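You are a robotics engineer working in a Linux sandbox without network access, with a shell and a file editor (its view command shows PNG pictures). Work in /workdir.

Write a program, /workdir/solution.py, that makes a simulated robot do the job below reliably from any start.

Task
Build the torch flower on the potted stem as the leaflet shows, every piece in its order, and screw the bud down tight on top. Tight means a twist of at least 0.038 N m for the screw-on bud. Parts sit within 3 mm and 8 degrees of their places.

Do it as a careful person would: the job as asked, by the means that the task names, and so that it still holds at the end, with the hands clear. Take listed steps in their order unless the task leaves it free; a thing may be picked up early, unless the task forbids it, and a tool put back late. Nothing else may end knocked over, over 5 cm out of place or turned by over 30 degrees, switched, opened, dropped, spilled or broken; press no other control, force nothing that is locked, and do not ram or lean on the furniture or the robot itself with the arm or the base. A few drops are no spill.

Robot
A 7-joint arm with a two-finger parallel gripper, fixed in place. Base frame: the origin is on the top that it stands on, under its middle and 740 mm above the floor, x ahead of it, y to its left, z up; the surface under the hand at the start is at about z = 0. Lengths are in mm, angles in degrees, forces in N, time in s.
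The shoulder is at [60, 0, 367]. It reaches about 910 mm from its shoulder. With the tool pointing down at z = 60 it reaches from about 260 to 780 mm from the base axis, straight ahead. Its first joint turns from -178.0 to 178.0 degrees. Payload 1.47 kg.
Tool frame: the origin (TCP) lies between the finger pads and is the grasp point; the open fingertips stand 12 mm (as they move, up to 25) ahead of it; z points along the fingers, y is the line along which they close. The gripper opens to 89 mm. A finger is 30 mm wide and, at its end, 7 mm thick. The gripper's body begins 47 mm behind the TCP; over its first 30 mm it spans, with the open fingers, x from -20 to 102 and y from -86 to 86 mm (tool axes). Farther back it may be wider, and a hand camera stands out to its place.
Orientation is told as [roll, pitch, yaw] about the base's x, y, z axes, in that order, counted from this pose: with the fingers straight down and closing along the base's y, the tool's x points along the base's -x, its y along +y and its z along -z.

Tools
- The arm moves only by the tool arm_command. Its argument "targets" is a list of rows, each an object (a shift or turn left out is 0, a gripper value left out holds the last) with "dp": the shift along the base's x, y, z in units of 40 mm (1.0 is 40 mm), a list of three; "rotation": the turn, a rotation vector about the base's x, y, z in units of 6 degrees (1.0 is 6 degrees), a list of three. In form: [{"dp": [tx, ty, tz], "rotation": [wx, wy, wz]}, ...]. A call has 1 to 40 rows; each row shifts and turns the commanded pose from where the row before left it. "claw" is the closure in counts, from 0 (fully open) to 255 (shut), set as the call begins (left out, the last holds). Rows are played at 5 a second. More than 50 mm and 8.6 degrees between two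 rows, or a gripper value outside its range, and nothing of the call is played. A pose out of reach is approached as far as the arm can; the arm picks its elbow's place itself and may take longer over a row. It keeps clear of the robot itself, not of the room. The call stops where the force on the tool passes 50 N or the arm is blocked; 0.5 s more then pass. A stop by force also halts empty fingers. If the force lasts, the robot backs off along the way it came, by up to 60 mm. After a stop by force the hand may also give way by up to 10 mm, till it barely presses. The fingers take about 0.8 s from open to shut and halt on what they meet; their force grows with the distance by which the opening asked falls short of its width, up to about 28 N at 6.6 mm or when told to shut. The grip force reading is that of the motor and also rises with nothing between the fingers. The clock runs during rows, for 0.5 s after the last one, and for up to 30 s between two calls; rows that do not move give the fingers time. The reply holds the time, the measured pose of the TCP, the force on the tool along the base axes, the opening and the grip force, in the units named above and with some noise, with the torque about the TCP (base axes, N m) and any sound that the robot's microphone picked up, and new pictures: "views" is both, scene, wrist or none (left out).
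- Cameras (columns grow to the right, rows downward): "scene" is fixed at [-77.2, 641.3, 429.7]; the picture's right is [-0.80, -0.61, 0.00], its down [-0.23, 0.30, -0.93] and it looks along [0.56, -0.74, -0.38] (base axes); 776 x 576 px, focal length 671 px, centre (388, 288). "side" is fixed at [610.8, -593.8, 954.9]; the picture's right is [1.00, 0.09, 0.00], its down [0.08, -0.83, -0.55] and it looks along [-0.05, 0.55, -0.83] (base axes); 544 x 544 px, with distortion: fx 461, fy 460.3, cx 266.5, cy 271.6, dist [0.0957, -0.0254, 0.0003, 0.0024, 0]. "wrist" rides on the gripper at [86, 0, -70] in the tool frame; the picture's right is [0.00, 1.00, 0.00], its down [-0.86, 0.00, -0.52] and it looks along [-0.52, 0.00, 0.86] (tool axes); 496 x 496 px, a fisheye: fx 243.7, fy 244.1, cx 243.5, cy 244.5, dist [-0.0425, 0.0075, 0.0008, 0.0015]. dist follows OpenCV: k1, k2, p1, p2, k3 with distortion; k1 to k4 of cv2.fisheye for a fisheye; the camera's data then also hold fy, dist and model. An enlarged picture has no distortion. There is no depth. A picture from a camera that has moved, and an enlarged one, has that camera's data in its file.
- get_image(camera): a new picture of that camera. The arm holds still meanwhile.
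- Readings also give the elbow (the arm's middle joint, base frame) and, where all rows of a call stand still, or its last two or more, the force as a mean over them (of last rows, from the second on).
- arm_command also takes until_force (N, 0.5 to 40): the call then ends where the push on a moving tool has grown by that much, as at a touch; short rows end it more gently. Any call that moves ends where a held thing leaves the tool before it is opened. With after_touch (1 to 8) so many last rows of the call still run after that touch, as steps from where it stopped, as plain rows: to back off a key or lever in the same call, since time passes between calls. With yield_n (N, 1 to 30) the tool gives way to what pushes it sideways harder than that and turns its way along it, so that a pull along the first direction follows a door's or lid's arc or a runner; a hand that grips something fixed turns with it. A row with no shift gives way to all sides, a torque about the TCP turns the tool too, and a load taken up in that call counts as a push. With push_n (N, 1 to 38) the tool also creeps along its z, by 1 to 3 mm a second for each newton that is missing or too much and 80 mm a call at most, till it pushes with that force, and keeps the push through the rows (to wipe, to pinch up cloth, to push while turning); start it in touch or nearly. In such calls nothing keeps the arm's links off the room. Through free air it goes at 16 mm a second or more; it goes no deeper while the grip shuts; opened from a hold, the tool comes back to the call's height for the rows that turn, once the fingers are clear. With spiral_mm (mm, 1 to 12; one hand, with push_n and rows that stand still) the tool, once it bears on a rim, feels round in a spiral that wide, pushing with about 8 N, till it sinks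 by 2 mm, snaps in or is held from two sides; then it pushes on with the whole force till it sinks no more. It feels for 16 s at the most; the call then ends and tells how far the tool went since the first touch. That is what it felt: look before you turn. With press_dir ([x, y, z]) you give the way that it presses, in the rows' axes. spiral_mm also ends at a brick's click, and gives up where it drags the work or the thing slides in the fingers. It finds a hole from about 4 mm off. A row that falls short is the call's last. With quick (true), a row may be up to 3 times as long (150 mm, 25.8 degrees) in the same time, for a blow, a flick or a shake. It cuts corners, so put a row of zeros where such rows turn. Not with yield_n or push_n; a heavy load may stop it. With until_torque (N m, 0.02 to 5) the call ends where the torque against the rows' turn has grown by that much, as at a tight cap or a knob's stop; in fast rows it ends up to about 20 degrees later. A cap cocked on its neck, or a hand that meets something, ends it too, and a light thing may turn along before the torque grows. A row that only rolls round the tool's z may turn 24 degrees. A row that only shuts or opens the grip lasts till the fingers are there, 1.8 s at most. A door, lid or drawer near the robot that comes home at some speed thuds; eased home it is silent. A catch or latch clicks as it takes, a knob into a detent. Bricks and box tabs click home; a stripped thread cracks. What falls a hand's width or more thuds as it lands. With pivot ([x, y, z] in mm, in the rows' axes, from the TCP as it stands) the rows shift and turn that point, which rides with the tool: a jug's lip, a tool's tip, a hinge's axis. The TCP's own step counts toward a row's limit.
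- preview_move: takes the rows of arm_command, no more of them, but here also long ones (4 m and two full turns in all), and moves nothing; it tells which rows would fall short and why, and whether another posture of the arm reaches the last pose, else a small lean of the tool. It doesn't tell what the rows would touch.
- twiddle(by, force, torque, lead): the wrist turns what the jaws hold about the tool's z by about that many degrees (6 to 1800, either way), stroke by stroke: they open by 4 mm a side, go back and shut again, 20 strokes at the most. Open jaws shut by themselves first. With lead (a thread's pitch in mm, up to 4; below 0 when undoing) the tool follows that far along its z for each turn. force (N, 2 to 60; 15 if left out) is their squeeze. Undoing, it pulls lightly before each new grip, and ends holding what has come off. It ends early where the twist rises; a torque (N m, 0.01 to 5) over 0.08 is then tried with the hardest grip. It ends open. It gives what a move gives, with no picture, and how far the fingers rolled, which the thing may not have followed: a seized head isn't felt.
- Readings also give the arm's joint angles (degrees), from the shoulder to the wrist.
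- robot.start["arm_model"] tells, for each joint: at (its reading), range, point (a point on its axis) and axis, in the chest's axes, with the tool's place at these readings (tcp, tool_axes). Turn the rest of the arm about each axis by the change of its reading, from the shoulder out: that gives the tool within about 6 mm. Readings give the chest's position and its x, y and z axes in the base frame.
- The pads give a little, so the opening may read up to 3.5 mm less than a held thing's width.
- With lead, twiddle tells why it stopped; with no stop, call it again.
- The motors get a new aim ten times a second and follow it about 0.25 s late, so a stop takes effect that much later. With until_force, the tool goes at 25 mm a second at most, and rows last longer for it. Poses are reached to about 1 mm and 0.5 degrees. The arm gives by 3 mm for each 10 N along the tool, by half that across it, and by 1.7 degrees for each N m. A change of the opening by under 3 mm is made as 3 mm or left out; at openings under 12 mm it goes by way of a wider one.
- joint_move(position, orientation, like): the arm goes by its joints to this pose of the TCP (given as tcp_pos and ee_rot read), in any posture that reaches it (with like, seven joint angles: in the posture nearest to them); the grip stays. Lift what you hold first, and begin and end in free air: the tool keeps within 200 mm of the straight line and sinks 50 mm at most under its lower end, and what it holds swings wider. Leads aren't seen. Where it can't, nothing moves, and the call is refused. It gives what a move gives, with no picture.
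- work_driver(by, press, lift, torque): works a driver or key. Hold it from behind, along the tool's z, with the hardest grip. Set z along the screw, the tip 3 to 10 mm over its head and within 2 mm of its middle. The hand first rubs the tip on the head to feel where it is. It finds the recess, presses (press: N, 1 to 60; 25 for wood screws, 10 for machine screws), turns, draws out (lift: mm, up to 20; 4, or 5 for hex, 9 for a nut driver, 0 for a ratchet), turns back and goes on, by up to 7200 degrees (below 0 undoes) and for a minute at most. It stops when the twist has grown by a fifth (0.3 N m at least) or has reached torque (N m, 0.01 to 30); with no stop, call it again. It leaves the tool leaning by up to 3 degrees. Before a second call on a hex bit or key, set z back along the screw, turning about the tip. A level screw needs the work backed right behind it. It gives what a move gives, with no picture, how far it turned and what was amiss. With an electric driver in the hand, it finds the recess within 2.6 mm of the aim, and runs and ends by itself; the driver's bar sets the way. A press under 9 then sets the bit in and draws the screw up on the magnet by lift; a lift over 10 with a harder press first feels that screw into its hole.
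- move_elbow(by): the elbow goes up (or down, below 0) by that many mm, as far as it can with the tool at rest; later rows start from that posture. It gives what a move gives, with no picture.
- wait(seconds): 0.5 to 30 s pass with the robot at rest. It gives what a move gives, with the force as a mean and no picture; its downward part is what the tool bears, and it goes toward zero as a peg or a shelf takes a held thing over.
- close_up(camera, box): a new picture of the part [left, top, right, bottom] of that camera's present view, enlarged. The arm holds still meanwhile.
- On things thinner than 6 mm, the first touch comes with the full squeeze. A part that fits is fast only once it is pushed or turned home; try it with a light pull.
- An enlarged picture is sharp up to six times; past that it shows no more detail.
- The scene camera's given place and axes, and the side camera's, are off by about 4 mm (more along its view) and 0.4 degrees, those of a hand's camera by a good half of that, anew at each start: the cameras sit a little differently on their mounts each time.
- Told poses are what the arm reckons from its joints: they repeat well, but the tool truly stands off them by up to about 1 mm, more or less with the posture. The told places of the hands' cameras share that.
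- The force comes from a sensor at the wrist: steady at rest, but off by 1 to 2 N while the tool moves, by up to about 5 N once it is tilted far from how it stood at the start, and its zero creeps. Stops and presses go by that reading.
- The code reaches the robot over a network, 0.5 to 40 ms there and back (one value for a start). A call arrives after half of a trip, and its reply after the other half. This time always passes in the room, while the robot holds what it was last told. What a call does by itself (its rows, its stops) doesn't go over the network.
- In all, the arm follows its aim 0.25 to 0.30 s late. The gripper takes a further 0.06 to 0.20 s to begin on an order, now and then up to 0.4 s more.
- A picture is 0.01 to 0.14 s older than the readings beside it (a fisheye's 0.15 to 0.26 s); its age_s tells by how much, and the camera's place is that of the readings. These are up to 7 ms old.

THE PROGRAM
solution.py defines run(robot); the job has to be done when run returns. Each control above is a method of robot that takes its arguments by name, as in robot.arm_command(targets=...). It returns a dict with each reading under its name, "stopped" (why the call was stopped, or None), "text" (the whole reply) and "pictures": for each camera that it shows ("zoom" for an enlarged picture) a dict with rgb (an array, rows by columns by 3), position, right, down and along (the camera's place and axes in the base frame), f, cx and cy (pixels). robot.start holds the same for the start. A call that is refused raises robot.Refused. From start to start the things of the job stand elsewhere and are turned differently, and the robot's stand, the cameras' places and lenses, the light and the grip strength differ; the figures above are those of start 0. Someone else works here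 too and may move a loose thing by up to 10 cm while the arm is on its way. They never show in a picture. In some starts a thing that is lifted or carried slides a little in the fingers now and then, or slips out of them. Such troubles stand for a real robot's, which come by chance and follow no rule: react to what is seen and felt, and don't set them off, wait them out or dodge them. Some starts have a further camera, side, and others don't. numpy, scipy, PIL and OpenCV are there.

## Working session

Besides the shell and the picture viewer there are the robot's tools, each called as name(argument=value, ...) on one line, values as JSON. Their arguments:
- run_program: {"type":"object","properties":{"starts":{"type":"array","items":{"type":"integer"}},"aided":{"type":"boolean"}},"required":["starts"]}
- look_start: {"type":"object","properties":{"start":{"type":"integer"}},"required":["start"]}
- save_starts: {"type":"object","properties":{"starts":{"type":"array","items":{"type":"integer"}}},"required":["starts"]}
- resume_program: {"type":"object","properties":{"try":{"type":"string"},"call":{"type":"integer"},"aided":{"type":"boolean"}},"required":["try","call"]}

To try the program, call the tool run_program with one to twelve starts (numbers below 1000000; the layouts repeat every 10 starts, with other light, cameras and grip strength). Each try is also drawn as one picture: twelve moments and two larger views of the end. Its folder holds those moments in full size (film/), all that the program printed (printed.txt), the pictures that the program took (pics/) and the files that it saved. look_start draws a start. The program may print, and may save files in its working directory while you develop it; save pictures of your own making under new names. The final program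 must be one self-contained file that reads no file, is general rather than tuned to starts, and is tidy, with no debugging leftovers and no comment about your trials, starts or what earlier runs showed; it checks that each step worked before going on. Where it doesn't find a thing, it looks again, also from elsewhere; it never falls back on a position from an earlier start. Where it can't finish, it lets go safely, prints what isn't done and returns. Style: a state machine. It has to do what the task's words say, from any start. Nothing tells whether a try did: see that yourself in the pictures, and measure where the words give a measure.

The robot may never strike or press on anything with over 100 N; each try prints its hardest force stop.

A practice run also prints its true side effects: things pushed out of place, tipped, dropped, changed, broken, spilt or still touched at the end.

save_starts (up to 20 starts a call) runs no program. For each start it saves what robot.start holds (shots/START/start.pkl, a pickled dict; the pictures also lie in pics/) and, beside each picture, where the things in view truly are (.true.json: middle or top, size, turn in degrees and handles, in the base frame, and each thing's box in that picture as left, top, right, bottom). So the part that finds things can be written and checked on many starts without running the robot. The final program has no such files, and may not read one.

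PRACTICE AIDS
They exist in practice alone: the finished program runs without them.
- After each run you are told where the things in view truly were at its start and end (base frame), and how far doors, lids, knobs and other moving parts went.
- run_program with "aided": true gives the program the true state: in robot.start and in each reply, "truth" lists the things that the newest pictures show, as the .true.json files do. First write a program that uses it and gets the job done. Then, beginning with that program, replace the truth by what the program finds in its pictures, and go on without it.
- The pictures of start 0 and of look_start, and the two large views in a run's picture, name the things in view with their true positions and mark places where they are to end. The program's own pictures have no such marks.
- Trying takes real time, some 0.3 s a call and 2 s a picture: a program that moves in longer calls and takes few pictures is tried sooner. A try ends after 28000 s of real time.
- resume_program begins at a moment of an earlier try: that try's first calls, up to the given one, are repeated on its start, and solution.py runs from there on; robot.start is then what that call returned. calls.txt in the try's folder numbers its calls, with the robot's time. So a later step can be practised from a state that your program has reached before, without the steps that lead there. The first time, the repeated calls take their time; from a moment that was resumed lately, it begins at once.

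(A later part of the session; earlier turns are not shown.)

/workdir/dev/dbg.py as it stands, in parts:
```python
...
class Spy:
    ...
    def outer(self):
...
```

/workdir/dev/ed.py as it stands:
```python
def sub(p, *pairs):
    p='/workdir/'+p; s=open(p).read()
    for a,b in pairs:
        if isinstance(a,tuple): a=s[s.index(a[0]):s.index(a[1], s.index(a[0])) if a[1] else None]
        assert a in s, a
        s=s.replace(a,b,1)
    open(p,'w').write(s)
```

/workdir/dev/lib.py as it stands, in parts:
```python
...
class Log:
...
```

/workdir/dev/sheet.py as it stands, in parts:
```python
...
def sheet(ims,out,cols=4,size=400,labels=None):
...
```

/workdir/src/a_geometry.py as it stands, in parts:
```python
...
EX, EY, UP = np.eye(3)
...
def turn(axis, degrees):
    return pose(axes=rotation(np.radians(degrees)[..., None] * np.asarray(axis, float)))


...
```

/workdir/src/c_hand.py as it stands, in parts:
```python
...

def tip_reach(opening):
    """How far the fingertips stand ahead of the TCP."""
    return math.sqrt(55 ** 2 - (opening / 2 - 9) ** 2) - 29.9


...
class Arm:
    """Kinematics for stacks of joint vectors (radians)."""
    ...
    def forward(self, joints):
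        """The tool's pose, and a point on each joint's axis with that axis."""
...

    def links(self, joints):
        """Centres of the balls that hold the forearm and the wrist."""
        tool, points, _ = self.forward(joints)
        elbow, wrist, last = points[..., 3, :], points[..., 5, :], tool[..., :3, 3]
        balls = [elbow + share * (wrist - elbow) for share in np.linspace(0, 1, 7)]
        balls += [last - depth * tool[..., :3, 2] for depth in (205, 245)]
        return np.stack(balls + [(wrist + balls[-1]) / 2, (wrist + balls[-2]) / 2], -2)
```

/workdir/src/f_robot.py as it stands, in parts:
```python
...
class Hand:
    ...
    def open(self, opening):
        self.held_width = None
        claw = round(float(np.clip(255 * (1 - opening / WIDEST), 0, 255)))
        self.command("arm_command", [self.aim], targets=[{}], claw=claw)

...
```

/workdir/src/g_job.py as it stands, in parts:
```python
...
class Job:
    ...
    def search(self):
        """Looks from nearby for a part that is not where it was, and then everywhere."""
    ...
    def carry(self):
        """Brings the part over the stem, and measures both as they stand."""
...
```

run_program(starts=[0], aided=true)

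```text
start 0: the program ran to its end; ended at 20 s after 20 calls; force stops 0; side effects: none; picture: runs/032_start0/film.png
truly, at the start (base frame, mm): weighted stem pot middle [515.0, -67.0, 118.0], turned -132.0 degrees; moss disc middle [239.0, 92.0, 23.0], turned -37.0 degrees; ribbon bow middle [278.0, 160.0, 24.0], turned -37.0 degrees; leaf pair middle [425.0, 272.0, 17.0], turned -98.0 degrees; stem sleeve middle [413.0, 87.0, 26.0], turned -160.0 degrees; leaf pair middle [358.0, 188.0, 27.0], turned -40.0 degrees; stem sleeve middle [266.0, 298.0, 8.0], turned 90.0 degrees; calyx middle [334.0, 300.0, 24.0], turned 139.0 degrees; large whorl middle [815.0, -237.0, 26.0], turned -46.0 degrees; medium whorl middle [722.0, -132.0, 26.0], turned -46.0 degrees; small whorl middle [726.0, -336.0, 29.0], turned -46.0 degrees; wide petal cup middle [667.0, -239.0, 35.0], turned -46.0 degrees; medium petal cup middle [576.0, -237.0, 35.0], turned -46.0 degrees; narrow petal cup middle [551.0, -329.0, 17.0], turned -73.0 degrees; screw-on bud middle [451.0, 24.0, 12.0], turned -36.0 degrees; greenery board middle [347.0, 136.0, 13.0], turned -37.0 degrees
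truly, at the end (base frame, mm): weighted stem pot middle [515.0, -67.0, 118.0], turned -132.0 degrees; moss disc middle [239.0, 92.0, 23.0], turned -37.0 degrees; ribbon bow middle [278.0, 160.0, 24.0], turned -37.0 degrees; leaf pair middle [425.0, 272.0, 17.0], turned -98.0 degrees; stem sleeve middle [413.0, 87.0, 26.0], turned -160.0 degrees; leaf pair middle [358.0, 188.0, 27.0], turned -40.0 degrees; stem sleeve middle [266.0, 298.0, 8.0], turned 90.0 degrees; calyx middle [334.0, 300.0, 24.0], turned 139.0 degrees; large whorl middle [815.0, -237.0, 26.0], turned -46.0 degrees; medium whorl middle [722.0, -132.0, 26.0], turned -46.0 degrees; small whorl middle [726.0, -336.0, 29.0], turned -46.0 degrees; wide petal cup middle [667.0, -239.0, 35.0], turned -46.0 degrees; medium petal cup middle [576.0, -237.0, 35.0], turned -46.0 degrees; narrow petal cup middle [551.0, -329.0, 17.0], turned -73.0 degrees; screw-on bud middle [451.0, 24.0, 12.0], turned -36.0 degrees; whorl board middle [706.0, -243.0, 13.0], turned -46.0 degrees
```

```bash
cd /workdir && cat > dev/t46.py <<'E'
exec(open('/workdir/dev/lib.py').read())
arm=Arm(Log('030_start60').d['arm']); ims=[]
D=pickle.load(open('/workdir/runs/032_start0/armpix.pkl','rb'))
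def balls(j):
    b=arm.links(j); return b, getattr(Arm,'GIRTH',np.full(len(b),50))*np.ones(len(b))
for j,pics in D:
    for c in pics:
        im=c['rgb'].copy(); Rm=np.array([c['right'],c['down'],c['along']]); K=np.array([[c['f'],0,c['cx']],[0,c.get('fy',c['f']),c['cy']],[0,0,1]])
        def pr(P):
            p=(np.atleast_2d(P)-c['position'])@Rm.T; return cv2.projectPoints(p,np.zeros(3),np.zeros(3),K,np.array(c.get('dist',[0]*5),float))[0][:,0],p[:,2]
        B,R=balls(j); q,z=pr(B)
        for a,d,r in zip(q,z,R): cv2.circle(im,(int(a[0]),int(a[1])),int(r*c['f']/d),(0,255,255),1)
        t,P,A=arm.forward(j); q=pr([P[5],P[5]-100*A[5]])[0].astype(int); cv2.line(im,tuple(q[0]),tuple(q[1]),(255,0,0),1)
        m=pr(P[5])[0][0].astype(int); im=cv2.copyMakeBorder(im,200,200,200,200,0); m=np.clip(m,0,540); ims.append(im[m[1]:m[1]+400,m[0]:m[0]+400])
sheet(ims,'/workdir/v/a.png',4,380)
E
python dev/t46.py
```

```text
(no output)
```

View /workdir/v/a.png

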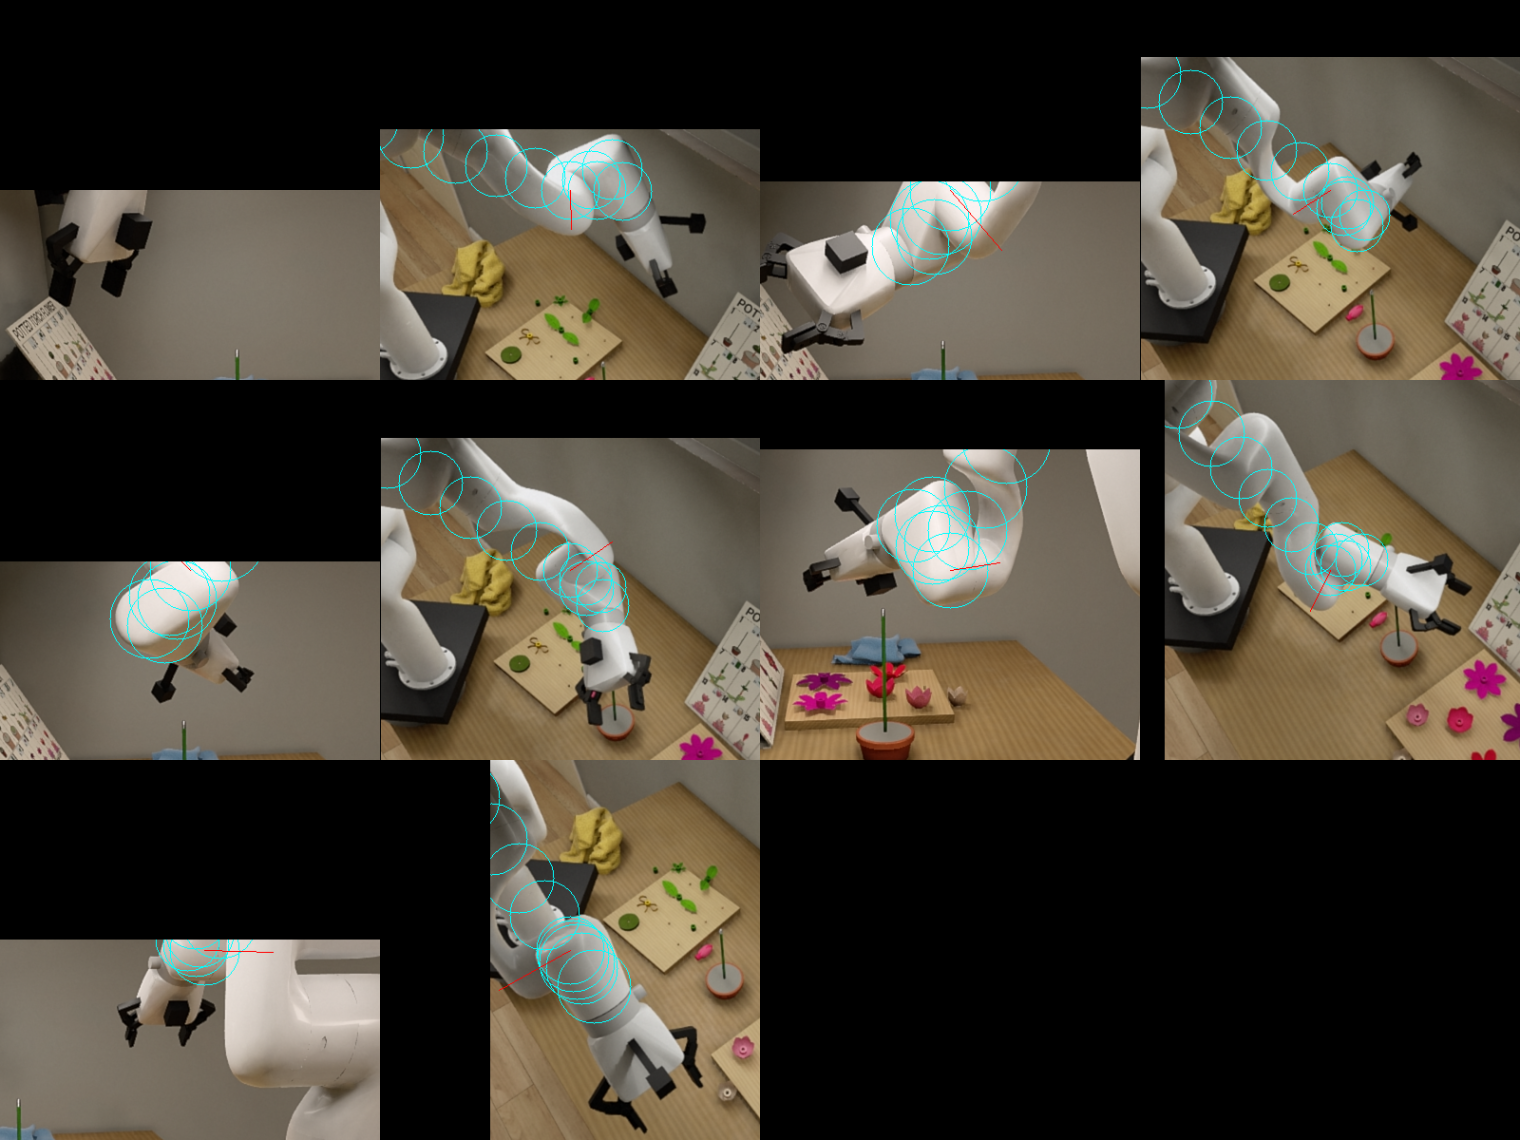

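```bash
cd /workdir && cat > /tmp/e.py <<'E'
exec(open('dev/ed.py').read())
s=open('src/c_hand.py').read(); i=s.index("    def links(self, joints):")
open('src/c_hand.py','w').write(s[:i]+'''    def links(self, joints):
        """Centres of the balls that hold the wrist and the forearm, which bulges to one side."""
        tool, points, axes = self.forward(joints)
        forearm = points[..., 5:6, :] - FOREARM @ axes[..., 4:6, :]
        last = carry(tool, np.outer((-205, -260), UP))
        return np.concatenate([forearm, last, (last + points[..., 5:6, :]) / 2], -2)

''')
sub('src/c_hand.py',("""

def tip_reach(opening):""","""FOREARM = np.array([(0, -10), (0, 60), (55, 58), (105, 40), (155, 12), (215, 0), (275, 0)], float)


def tip_reach(opening):"""))
E
python /tmp/e.py; python dev/t46.py; cat > /tmp/t.py <<'E'
exec(open('/workdir/dev/lib.py').read())
import re
arm=Arm(Log('031_start77').d['arm'])
yaw={0: -46.0, 1: -45.0, 2: 0.0, 3: -90.0, 4: 0.0, 5: 0.0, 6: -90.0, 7: -44.0, 8: 0.0, 9: 180.0}
free=[]
for s in range(10):
    n=turn(UP,yaw[s])[:3,1]; B=[]
    for f in glob.glob(f'/workdir/runs/0[123]*_start*{s}/log.txt'):
        for l in open(f):
            m=re.search(r' w [\d.]+ (\[[-\d, ]+\])',l)
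            if not m: continue
            b=arm.links(np.radians(eval(m.group(1)))); b=np.c_[700-b@n,b[:,2]]
            if 'blocked (' in l: B.append(b)
            elif 'leant' not in l and '015_' not in f: free.append(b)
    for b in B[:1]+B[-1:]: print(s,b.round().astype(int).tolist())
free=np.concatenate(free)
print([(d,int(free[(free[:,0]>d)&(free[:,0]<d+20),1].max())) for d in range(60,400,20) if ((free[:,0]>d)&(free[:,0]<d+20)).any()])
E
python /tmp/t.py
```

```text
3 [[316, 646], [321, 607], [375, 616], [423, 634], [471, 657], [529, 672], [589, 681], [337, 571], [378, 603], [327, 605], [347, 622]]
3 [[284, 653], [294, 633], [348, 644], [394, 658], [439, 674], [496, 688], [555, 699], [351, 599], [362, 651], [318, 625], [324, 651]]
6 [[97, 466], [88, 502], [136, 527], [181, 542], [227, 552], [280, 575], [332, 605], [74, 398], [34, 427], [85, 434], [65, 449]]
6 [[96, 472], [90, 508], [137, 532], [182, 547], [228, 556], [281, 578], [333, 606], [75, 404], [35, 433], [85, 440], [65, 455]]
7 [[174, 564], [171, 583], [221, 604], [268, 619], [315, 631], [371, 651], [426, 675], [141, 489], [106, 530], [157, 528], [140, 548]]
7 [[174, 564], [171, 583], [221, 604], [268, 619], [315, 631], [371, 651], [426, 675], [141, 489], [106, 530], [157, 528], [140, 548]]
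[(60, 477), (80, 497), (100, 529), (120, 549), (140, 546), (160, 584), (180, 572), (200, 605), (220, 602), (240, 619), (260, 619), (280, 600), (300, 631), (320, 629), (340, 637), (360, 651), (380, 658)]
```

View /workdir/v/a.png

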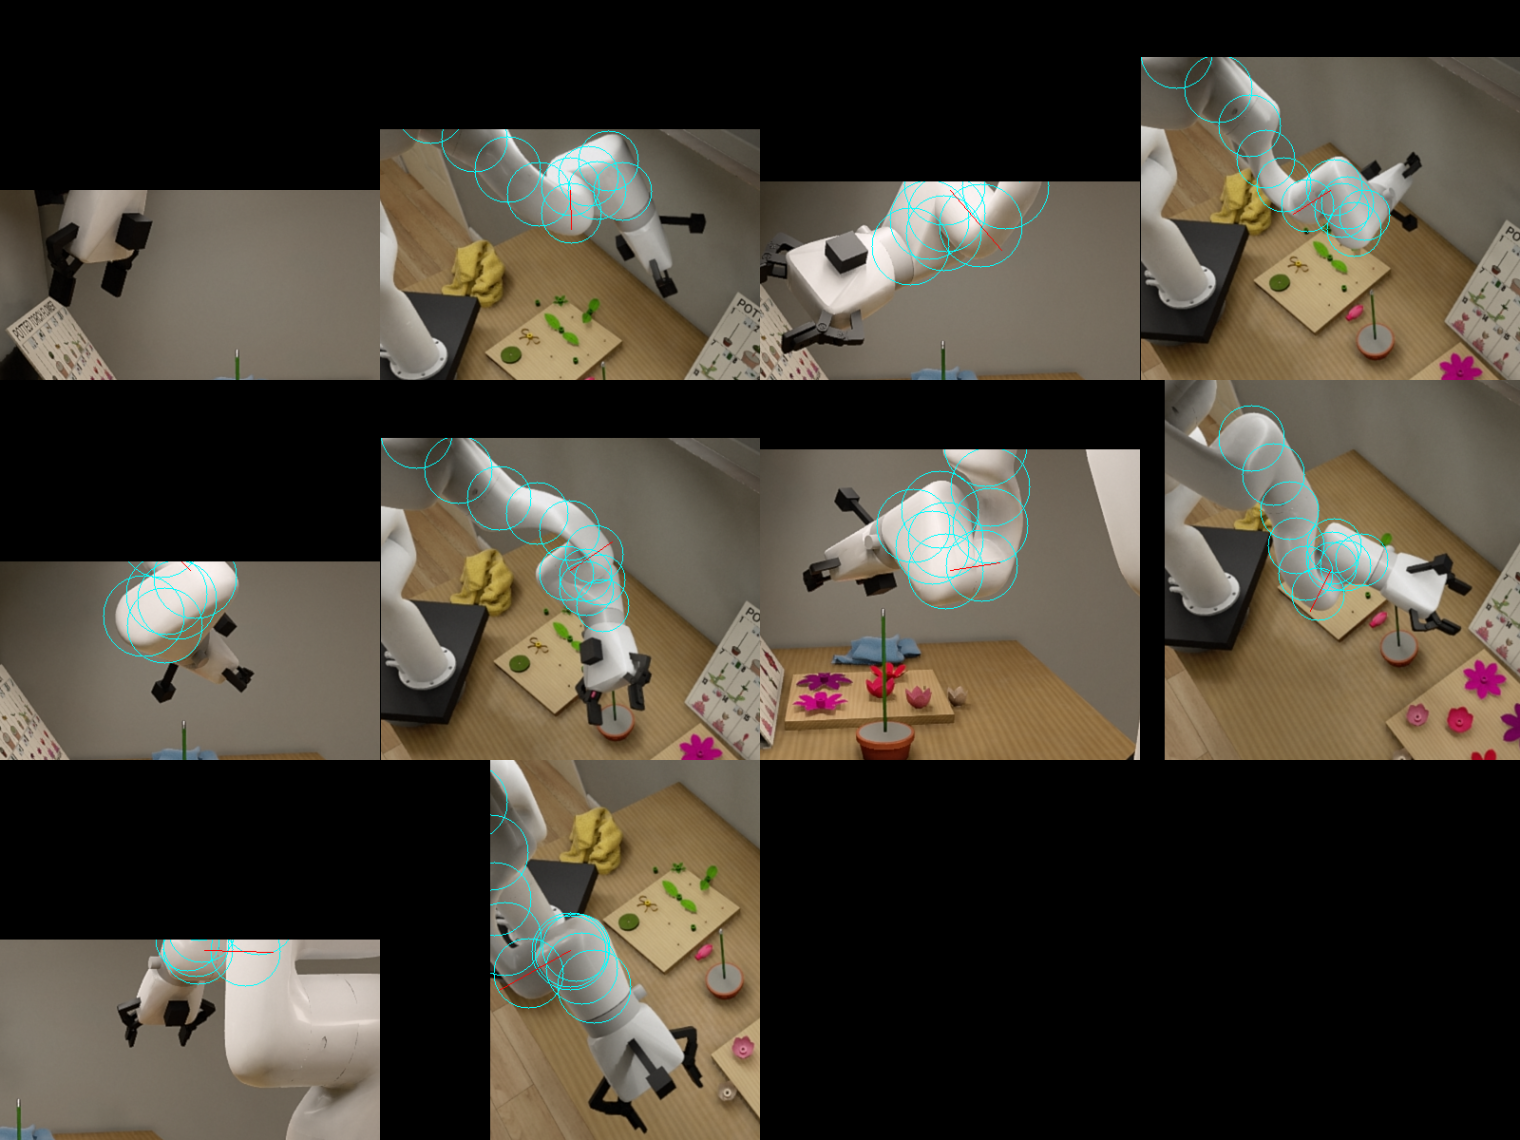

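```bash
cd /workdir && wc -l src/*.py && cat src/a_geometry.py src/b_shapes.py src/c_hand.py
```

```text
   112 src/a_geometry.py
   207 src/b_shapes.py
   148 src/c_hand.py
   562 src/d_vision.py
   348 src/e_plan.py
   211 src/f_robot.py
   559 src/g_job.py
  2147 total
import contextlib
import copy
import dataclasses
import enum
import functools
import itertools
import math

import cv2
import numpy as np
from scipy.interpolate import CubicSpline
from scipy.linalg import block_diag
from scipy.spatial.transform import Rotation

# ---------------------------------------------------------------------------------------------
# Geometry.  A pose is a 4 x 4 matrix; most helpers also take stacks of them.
# ---------------------------------------------------------------------------------------------

EX, EY, UP = np.eye(3)
FINGERS_DOWN = np.diag([-1.0, 1.0, -1.0])


def norm(v):
    return np.linalg.norm(v, axis=-1)


def unit(v):
    v = np.asarray(v, float)
    return v / (norm(v)[..., None] + 1e-12)


def rotation(vector):
    """Rotation matrices for rotation vectors in radians."""
    vector = np.asarray(vector, float)
    return Rotation.from_rotvec(vector.reshape(-1, 3)).as_matrix().reshape(vector.shape + (3,))


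def rotation_vector(matrix):
    return Rotation.from_matrix(matrix.reshape(-1, 3, 3)).as_rotvec().reshape(matrix.shape[:-1])


def pose(position=(0, 0, 0), axes=np.eye(3)):
    position, axes = np.asarray(position, float), np.asarray(axes, float)
    out = np.zeros(np.broadcast_shapes(position.shape[:-1], axes.shape[:-2]) + (4, 4))
    out[..., :3, :3], out[..., :3, 3], out[..., 3, 3] = axes, position, 1.0
    return out


def turn(axis, degrees):
    return pose(axes=rotation(np.radians(degrees)[..., None] * np.asarray(axis, float)))


def inverse(p):
    axes = np.swapaxes(p[..., :3, :3], -1, -2)
    return pose(-(axes @ p[..., :3, 3:])[..., 0], axes)


def carry(p, points):
    """Points (n x 3) moved by a pose, or by each of a stack of poses."""
    return points @ np.swapaxes(p[..., :3, :3], -1, -2) + p[..., None, :3, 3]


def shifted(p, by):
    return pose(by) @ p


def raised(p, by):
    return shifted(p, np.asarray(by, float)[..., None] * UP)


def placed(p, position):
    return pose(position, p[..., :3, :3])


def angle_between(p, q):
    trace = np.sum(p[..., :3, :3] * q[..., :3, :3], axis=(-1, -2))
    return np.degrees(np.arccos(np.clip((trace - 1) / 2, -1, 1)))


def distance(p, q):
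    return norm(p[..., :3, 3] - q[..., :3, 3])


def tilt(p):
    """Angle between a pose's z and the vertical."""
    return np.degrees(np.arccos(np.clip(p[..., 2, 2], -1, 1)))


def heading(p):
    """Turn of a nearly upright pose about the vertical."""
    return np.degrees(np.arctan2(p[..., 1, 0] - p[..., 0, 1], p[..., 0, 0] + p[..., 1, 1]))


def wrap(degrees, period=360.0):
    return (degrees + period / 2) % period - period / 2


def between(p, q, shares):
    """Poses on the straight way from p to q."""
    shares = np.asarray(shares, float)[..., None]
    spin = rotation(shares * rotation_vector(q[:3, :3] @ p[:3, :3].T))
    return pose(p[:3, 3] + shares * (q[:3, 3] - p[:3, 3]), spin @ p[:3, :3])


def squared_up(columns):
    u, _, vt = np.linalg.svd(np.array(columns, float).T)
    return u @ vt


def lattice(*axes):
    return np.stack(np.meshgrid(*axes, indexing="ij"), -1).reshape(-1, len(axes)).astype(float)


# ---------------------------------------------------------------------------------------------
# The kit.  A part's frame has its origin under the hub, z along the bore, x through a petal.
# ---------------------------------------------------------------------------------------------

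BORE, THREAD_PITCH = 3.6, 1.0
SOIL, STEM_TOP, POT_RADIUS = 42.0, 237.0, 46.0
BOARD_TOP, BOARD_SIZES = 18.0, ((244, 280), (270, 300))


class Mesh:
    """A surface made of tubes: grids of points whose rings are closed."""

    def __init__(self, tubes):
        quads, edges, neighbours = [], [], []
        vertex_count = quad_count = 0
        for tube in tubes:
            rings, around = tube.shape[:2]
            v = np.arange(rings * around).reshape(rings, around) + vertex_count
            q = np.arange((rings - 1) * around).reshape(rings - 1, around) + quad_count
            w = np.roll(v, -1, 1)
            quads.append(np.dstack([v[:-1], w[:-1], w[1:], v[1:]]).reshape(-1, 4))
            for edge, beside in (((w[:-1], w[1:]), 1), ((v[1:], w[1:]), 0)):
                edges.append(np.dstack(edge).reshape(-1, 2))
                neighbours.append(np.dstack([q, np.roll(q, -1, beside)]).reshape(-1, 2))
            vertex_count += v.size
            quad_count += q.size
        self.vertices = np.concatenate([tube.reshape(-1, 3) for tube in tubes])
        self.quads, self.edges, self.neighbours = map(np.concatenate, (quads, edges, neighbours))

    def surface(self, spacing):
        """Points that cover the surface evenly."""
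        found = []
        for a, b, c, d in self.vertices[self.quads]:
            s, t = (np.linspace(0, 1, int(max(norm(e), norm(f)) * 1.5 / spacing) + 2)
                    for e, f in ((b - a, c - d), (d - a, c - b)))
            s, t = s[:, None, None], t[:, None]
            found.append(((a + s * (b - a)) * (1 - t) + (d + s * (c - d)) * t).reshape(-1, 3))
        found = np.concatenate(found)
        return found[np.unique(np.round(found / spacing), axis=0, return_index=True)[1]]


def spline(knots, count):
    return CubicSpline(np.linspace(0, 1, len(knots)), knots)(np.linspace(0, 1, count))


def revolved(profile, sides=24):
    radius, z = np.array(profile, float).T[..., None]
    angle = np.linspace(0, 2 * np.pi, sides, endpoint=False)
    return np.dstack([radius * np.cos(angle), radius * np.sin(angle), z + 0 * angle])


def hub(radius, height, sides=24):
    return revolved([(BORE, 0), (radius, 0), (radius, height), (BORE, height), (BORE, 0)], sides)


def petals(count, radii, heights, half_widths, bend, curl):
    """A ring of thin petals; bend wraps them round the axis and curl lifts their edges."""
    r, z, w = spline(np.c_[radii, heights, half_widths + [0]], 11).T[..., None]
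    y = w * np.array([-1, -0.5, 0, 0.5, 1, 0.5, 0, -0.5])
    lift = curl * y * y / 100 + np.minimum(w, 1) * 0.15 * np.array([0, 1, 1, 1, 0, -1, -1, -1])
    arc = bend * y / r
    slope = unit(np.gradient(np.c_[r, z], axis=0))
    petal = np.dstack([r - y * np.sin(arc / 2) * np.sinc(arc / 2 / np.pi) - lift * slope[:, 1:],
                       y * np.sinc(arc / np.pi), z + lift * slope[:, :1]])
    return [petal @ turn(UP, 360 * k / count)[:3, :3].T for k in range(count)]


def ribbons(knots, count):
    """A band that stands on edge along a curve, and its mirror image."""
    line = spline(knots, count)
    side = unit(np.gradient(line, axis=0))[:, ::-1] * [0.15, -0.15]
    band = np.stack([np.c_[line + s * side, np.full(count, z)]
                     for s, z in ((1, 2.2), (1, 9.8), (-1, 9.8), (-1, 2.2))], 1)
    ends = band.mean(1, keepdims=True).repeat(4, 1)
    band = np.concatenate([ends[:1], band, ends[-1:]])
    return [band, band * [-1, 1, 1]]


class Kind:
    """One sort of part.

    colour, tint: its colour family and its usual log chroma.
    rise:         what it adds to the height of the stack.
    folds:        how often it repeats in a turn (0: it is round).
    grips:        where the pads may bear: (half width, lowest z, highest z, headings of the hand).
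    two_way:      it is the same after half a turn about its y.
    soft:         it gives in a grip.
    """

    def __init__(self, name, tubes, colour, tint=None, rise=0, folds=0, grips=(), two_way=False,
                 soft=False):
        self.name, self.colour, self.tint, self.rise = name, colour, tint, rise
        self.folds, self.grips, self.two_way, self.soft = folds, grips, two_way, soft
        self.mesh = Mesh(tubes)
        self.radius = norm(self.mesh.vertices[:, :2]).max()
        self.height = self.mesh.vertices[:, 2].max()
        self.middle = self.height / 2 * UP
        self.extent = norm(self.mesh.vertices - self.middle).max()
        self.cell = self.extent / 14
        self.points = self.mesh.surface(min(2.0, 0.7 * self.cell))

    def squeezed(self, along, opening):
        """The same part as it looks between fingers that close along a direction."""
        if not self.soft:
            return self
        other, share = copy.copy(self), 1 - min(1, opening / (2 * self.grips[0][0]))
        other.mesh = copy.copy(self.mesh)
        other.mesh.vertices = self.mesh.vertices @ (np.eye(3) - share * np.outer(along, along))
        return other


ALL_ROUND = np.arange(0, 360, 15)

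MOSS = Kind("moss disc", [hub(27, 9, 40)], "green", (-0.21, -1.45), 9, 0,
            [(27, 0, 9, ALL_ROUND)], two_way=True)
BOW = Kind("ribbon bow",
           [hub(7, 12), *ribbons([(3.1, -5.2), (11.4, -13.1), (15.9, -24.9)], 6),
            *ribbons([(6.5, 2.4), (14.9, 9.9), (22, 11.9), (30.4, 8), (32.9, 2), (31, -4.6),
                      (24.8, -6), (15.3, -3.6), (6, -1.1)], 17)],
           "yellow", (0.28, -1.8), 12, 1,
           [(33.2, 2.2, 9.8, np.array([90, 270])), (10.5, 2.2, 12, np.array([0, 180]))], two_way=True)
LEAVES = Kind("leaf pair",
              [hub(8, 14), *petals(2, [6.9, 20.3, 32.9, 46.1, 59.3, 72.3],
                                   [3.5, 7.9, 12, 15.7, 15.5, 12.8],
                                   [1.9, 12.2, 14.8, 13.8, 9.2], 0, -0.2)],
              "green", (-0.51, -2.3), 14, 2, [(8, 0, 14, ALL_ROUND)])
SLEEVE = Kind("stem sleeve", [hub(6.85, 16)], "green", (-0.63, -1.9), 16, 0,
              [(6.85, 0, 16, ALL_ROUND)], two_way=True)
CALYX = Kind("calyx",
             [hub(8, 12), *petals(5, [7, 10.3, 14.2, 17.7, 20.6, 24.4],
                                  [1.7, 3.7, 5.8, 7.5, 7.8, 7.4],
                                  [1.1, 4.5, 5.9, 5.5, 3.9], 0.3, 0.8)],
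             "green", (-0.64, -2.2), 12, 5, [(8, 0, 12, ALL_ROUND)])
LARGE_WHORL = Kind("large whorl",
                   [hub(8, 15), *petals(7, [7, 19, 29, 40.3, 50.7, 60.2],
                                        [2, 4, 6.2, 6.3, 4.9, 1.6],
                                        [3, 9.5, 12.5, 13.2, 10], 0.3, 1.2)],
                   "pink", (2.45, 2.1), 15, 7, [(8, 0, 15, ALL_ROUND)])
MEDIUM_WHORL = Kind("medium whorl",
                    [hub(8, 15), *petals(7, [7, 16, 25.4, 34.8, 43.5, 52.2],
                                         [2, 4.9, 7.2, 9.8, 12.1, 11.2],
                                         [3, 8, 11.5, 12.2, 9.6], 0.2, 0.6)],
                    "pink", (2.87, 2.4), 15, 7, [(8, 0, 15, ALL_ROUND)])
SMALL_WHORL = Kind("small whorl",
                   [hub(8, 15), *petals(6, [7, 15.8, 24.5, 32.2, 37.8, 43.2],
                                        [2.1, 3.4, 7.6, 13.3, 19.1, 22.1],
                                        [3.1, 8.3, 11.5, 12.1, 9.5], 0.4, 1.6)],
                   "pink", (2.52, 1.14), 15, 6, [(8, 0, 15, ALL_ROUND)])
WIDE_CUP = Kind("wide petal cup",
                [hub(8, 15), *petals(6, [7, 16.2, 22.8, 25.5, 27, 29.5],
                                     [2.3, 5.5, 12.3, 18.3, 25.6, 33.1],
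                                     [4, 11, 14, 14.1, 10.4], 0.8, 0.1)],
                "pink", (1.73, 0.78), 15, 6, [(26.7, 17, 28, np.arange(0, 360, 60))], soft=True)
MEDIUM_CUP = Kind("medium petal cup",
                  [hub(8, 15), *petals(6, [7, 13.9, 19.2, 21.7, 22.9, 25.3],
                                       [2.3, 5.2, 11.8, 18.5, 26.1, 34.1],
                                       [4, 9.3, 12.8, 12.2, 8.8], 0.9, -0.2)],
                  "pink", (0.65, 0.12), 15, 6, [(22.7, 17, 28, np.arange(0, 360, 60))], soft=True)
NARROW_CUP = Kind("narrow petal cup",
                  [hub(8, 15), *petals(5, [7, 12.8, 16.5, 18.1, 18.9, 20.8],
                                       [2.1, 5.3, 12.2, 18.9, 26.1, 34.1],
                                       [5, 10.1, 12.5, 12.3, 8.7], 1, -0.3)],
                  "beige", (0.17, -0.24), 15, 5, [(20, 17, 28, np.arange(18, 360, 36))], soft=True)
BUD = Kind("screw-on bud",
           [revolved([(0, 8), (3, 8), (3, 0), (7.5, 0), *zip(
               spline([7.5, 12.3, 12.9, 13, 11.3, 6.8, 0], 13), np.linspace(11.7, 56.8, 13))])],
           "pink", (1.0, 0.33), 0, 0, [(13.2, 20, 38, ALL_ROUND)])

POT = Kind("pot", [revolved([(0, 0), (36.6, 0), (41.9, 31.9), (POT_RADIUS, 31.9), (POT_RADIUS, 41),
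                             (44.1, SOIL), (0, SOIL)], 40)], "clay")


def stem_above(low):
    shaft = [(3, z) for z in np.linspace(low, STEM_TOP - 2.1, 12)]
    return Kind("stem", [revolved([(0, low), *shaft, (1.8, STEM_TOP), (0, STEM_TOP)])], "stem")


def board_top(halves):
    corners = np.array([(1, 1), (-1, 1), (-1, -1), (1, -1)]) * halves
    rim = np.linspace(corners, np.roll(corners, -1, 0), 20, endpoint=False, axis=1).reshape(-1, 2)
    rings = [np.c_[(1 - abs(s)) * rim, np.full(len(rim), BOARD_TOP + s / 20)] for s in np.linspace(1, -1, 15)]
    return Kind("board", [np.array(rings)], "wood")


STEM = stem_above(SOIL)

# The leaflet: the pieces from the soil up, each with its turn about the stem from the bow's.
LEAFLET = [(MOSS, 0), (BOW, 0), (LEAVES, 0), (SLEEVE, 0), (LEAVES, 90), (SLEEVE, 0), (CALYX, 0),
           (LARGE_WHORL, 28.6), (MEDIUM_WHORL, 3), (SMALL_WHORL, 55.5), (WIDE_CUP, 23.5),
           (MEDIUM_CUP, 47), (NARROW_CUP, 26), (BUD, 0)]


class Thing:
    """A part and where it is."""

    def __init__(self, kind, where):
        self.kind, self.pose = kind, where

    @property
    def middle(self):
        return carry(self.pose, self.kind.middle[None])[0]

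    @property
    def points(self):
        return carry(self.pose, self.kind.points)


# ---------------------------------------------------------------------------------------------
# The hand and the arm.
# ---------------------------------------------------------------------------------------------

WIDEST = 88.9
CAMERA = pose((85.65, 0, -70.2), np.array([[0, 1, 0], [-0.85564, 0, -0.51757],
                                           [-0.51757, 0, 0.85564]]).T)
BODY_BOXES = np.array([
    [(-21, -52, -75), (29, 52, -47)], [(-30, -52, -110), (34, 52, -75)],
    [(-38, -52, -150), (38, 52, -110)], [(-57, -18, -121), (-30, 18, -79)],
    [(-42, -58, -175), (42, 58, -150)], [(-44, -44, -200), (44, 44, -175)],
    [(74, -20, -97), (97, 20, -70)], [(86, -20, -90), (103, 20, -64)],
    [(95, -20, -95), (109, 20, -72)], [(34, -12, -125), (58, 12, -103)],
    [(58, -12, -112), (80, 12, -90)]], float)
FOREARM = np.array([(0, -10), (0, 60), (55, 58), (105, 40), (155, 12), (215, 0), (275, 0)], float)


def tip_reach(opening):
    """How far the fingertips stand ahead of the TCP."""
    return math.sqrt(55 ** 2 - (opening / 2 - 9) ** 2) - 29.9


def finger_boxes(opening, closing_to=None):
    """The room that the fingers take, on their way to a smaller opening if one is given."""
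    closing_to = opening if closing_to is None else closing_to
    inner, outer, tip = closing_to / 2, opening / 2, max(tip_reach(opening), tip_reach(closing_to))
    one = np.array([[(-15, inner, tip - 45), (15, outer + 7, tip)],
                    [(-10, inner, tip - 45), (10, outer + 13, tip - 10)],
                    [(-18, inner + 2, tip - 58), (18, outer + 28, tip - 38)],
                    [(-18, inner + 2, tip - 85), (18, outer + 44, tip - 55)]])
    return np.concatenate([one, np.sort(one * [1, -1, 1], axis=1)])


def hand_boxes(opening, closing_to=None):
    return np.concatenate([finger_boxes(opening, closing_to), BODY_BOXES])


def box_skin(boxes, spacings):
    """Points on the faces of boxes."""
    found = []
    for (low, high), spacing in zip(boxes, spacings):
        points = lattice(*(np.linspace(a, b, int((b - a) / spacing) + 2) for a, b in zip(low, high)))
        found.append(points[(np.isclose(points, low) | np.isclose(points, high)).any(1)])
    return np.concatenate(found)


def hand_skin(opening, closing_to=None):
    """Points on the hand, with a margin round all but the fingers' ends."""
    margins = np.array([0, 1, 3, 4] * 2 + [5] * len(BODY_BOXES))[:, None, None] * [[-1], [1]]
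    return box_skin(hand_boxes(opening, closing_to) + margins,
                    [6, 9, 14, 18] * 2 + [20] * len(BODY_BOXES))


def box_gap(points, boxes):
    """Distance of points from the nearest box, negative inside."""
    gap = np.inf
    for low, high in boxes:
        beyond = np.maximum(low - points, points - high)
        gap = np.minimum(gap, norm(np.maximum(beyond, 0)) + np.minimum(beyond.max(-1), 0))
    return gap


def tool_axes(back, lean):
    """The tool with its camera away from the heading 'back', leaning the body towards it."""
    return turn(UP, back) @ turn(EY, lean) @ pose(axes=FINGERS_DOWN)


def back_of(tool):
    return heading(tool @ pose(axes=FINGERS_DOWN))


class Arm:
    """Kinematics for stacks of joint vectors (radians)."""

    def __init__(self, start):
        model, chest = start["arm_model"], np.array(start["chest position"])
        self.zero, self.limits = np.radians(model["at"]), np.radians(model["range"])
        self.points, self.axes = np.array(model["point"]) + chest, unit(model["axis"])
        self.tool = pose(np.array(model["tcp"]) + chest, squared_up(model["tool_axes"]))
        self.shoulder = self.points[1]

    def forward(self, joints):
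        """The tool's pose, and a point on each joint's axis with that axis."""
        spins = rotation((joints - self.zero)[..., None] * self.axes)
        links = pose(self.points - (spins @ self.points[..., None])[..., 0], spins)
        chain, points, axes = np.eye(4), [], []
        for i in range(7):
            chain = chain @ links[..., i, :, :]
            points.append(chain[..., :3, :3] @ self.points[i] + chain[..., :3, 3])
            axes.append(chain[..., :3, :3] @ self.axes[i])
        return chain @ self.tool, np.stack(points, -2), np.stack(axes, -2)

    def solve(self, targets, joints, rounds=40):
        """Joints near the given ones, elbow up, for each target; and which of them reach it."""
        joints = np.array(np.broadcast_to(joints, targets.shape[:-2] + (7,)))
        for n in range(rounds + 1):
            tool, points, axes = self.forward(joints)
            error = np.concatenate([(targets[..., :3, 3] - tool[..., :3, 3]) / 300, rotation_vector(
                targets[..., :3, :3] @ np.swapaxes(tool[..., :3, :3], -1, -2))], -1)
            if n == rounds:
                return joints, norm(error) < 0.003
            levers = np.cross(axes, tool[..., None, :3, 3] - points) / 300
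            columns = np.concatenate([levers, axes], -1)
            rows = np.swapaxes(columns, -1, -2)
            drift = -joints * [0, 0, 0.3, 0, 0, 0, 0] * (n < rounds - 8)
            left = error[..., None] - rows @ drift[..., None]
            step = drift + (columns @ np.linalg.solve(rows @ columns + 1e-3 * np.eye(6), left))[..., 0]
            step /= np.maximum(1, 2 * np.abs(step).max(-1, keepdims=True))
            joints = np.clip(joints + step, self.limits[:, 0] + 0.05, self.limits[:, 1] - 0.05)

    def bent_to(self, joints, place):
        """The posture with the same wrist that has the tool at a place."""
        for _ in range(15):
            tool, points, axes = self.forward(joints)
            levers = np.cross(axes, tool[:3, 3] - points).T * [1, 1, 0, 1, 0, 0, 0]
            joints = joints + np.clip(np.linalg.pinv(levers, 0.03) @ (place - tool[:3, 3]), -0.2, 0.2)
            joints = np.clip(joints, self.limits[:, 0] + 0.05, self.limits[:, 1] - 0.05)
        return joints

    def postures(self, targets):
        """The plainest posture for each target, and its strain (infinite: out of reach)."""
        wrist = targets[..., :3, 3] - 247 * targets[..., :3, 2] - self.shoulder
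        swing = np.arctan2(wrist[..., 1], wrist[..., 0])
        roll = np.radians(wrap(np.degrees(swing) - back_of(targets) - 180))
        seeds = np.tile([0, 0.2, 0, 1.9, 0, 1.0, 0], (4,) + swing.shape + (1,))
        seeds[..., 0], seeds[..., 6] = swing, np.clip(roll, -2.6, 2.6)
        seeds[1, ..., 5] = -0.5
        seeds[2:, ..., 4] = np.reshape([1.2, -1.2], (2,) + (1,) * swing.ndim)
        joints, reached = self.solve(np.broadcast_to(targets, (4,) + targets.shape), seeds)
        strain = np.where(reached & (np.abs(joints[..., 4]) < 1.8), self.strain(joints), np.inf)
        best = strain.argmin(0)
        return np.take_along_axis(joints, best[None, ..., None], 0)[0], strain.min(0)

    def strain(self, joints):
        """Grows near the joints' stops, with a swung elbow and with a stretched or folded arm."""
        spare = np.minimum(joints - self.limits[:, 0], self.limits[:, 1] - joints)
        return (np.sum(np.maximum(0, 1 - spare / 0.35), -1) * 2 + 2 * np.abs(joints[..., 2])
                + 0.3 * np.abs(joints[..., 4]) + 4 * np.maximum(0, 1 - joints[..., 3]) ** 2
                + 4 * np.maximum(0, joints[..., 3] - 2.7))

    def links(self, joints):
        """Centres of the balls that hold the wrist and the forearm, which bulges to one side."""
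        tool, points, axes = self.forward(joints)
        forearm = points[..., 5:6, :] - FOREARM @ axes[..., 4:6, :]
        last = carry(tool, np.outer((-205, -260), UP))
        return np.concatenate([forearm, last, (last + points[..., 5:6, :]) / 2], -2)
```

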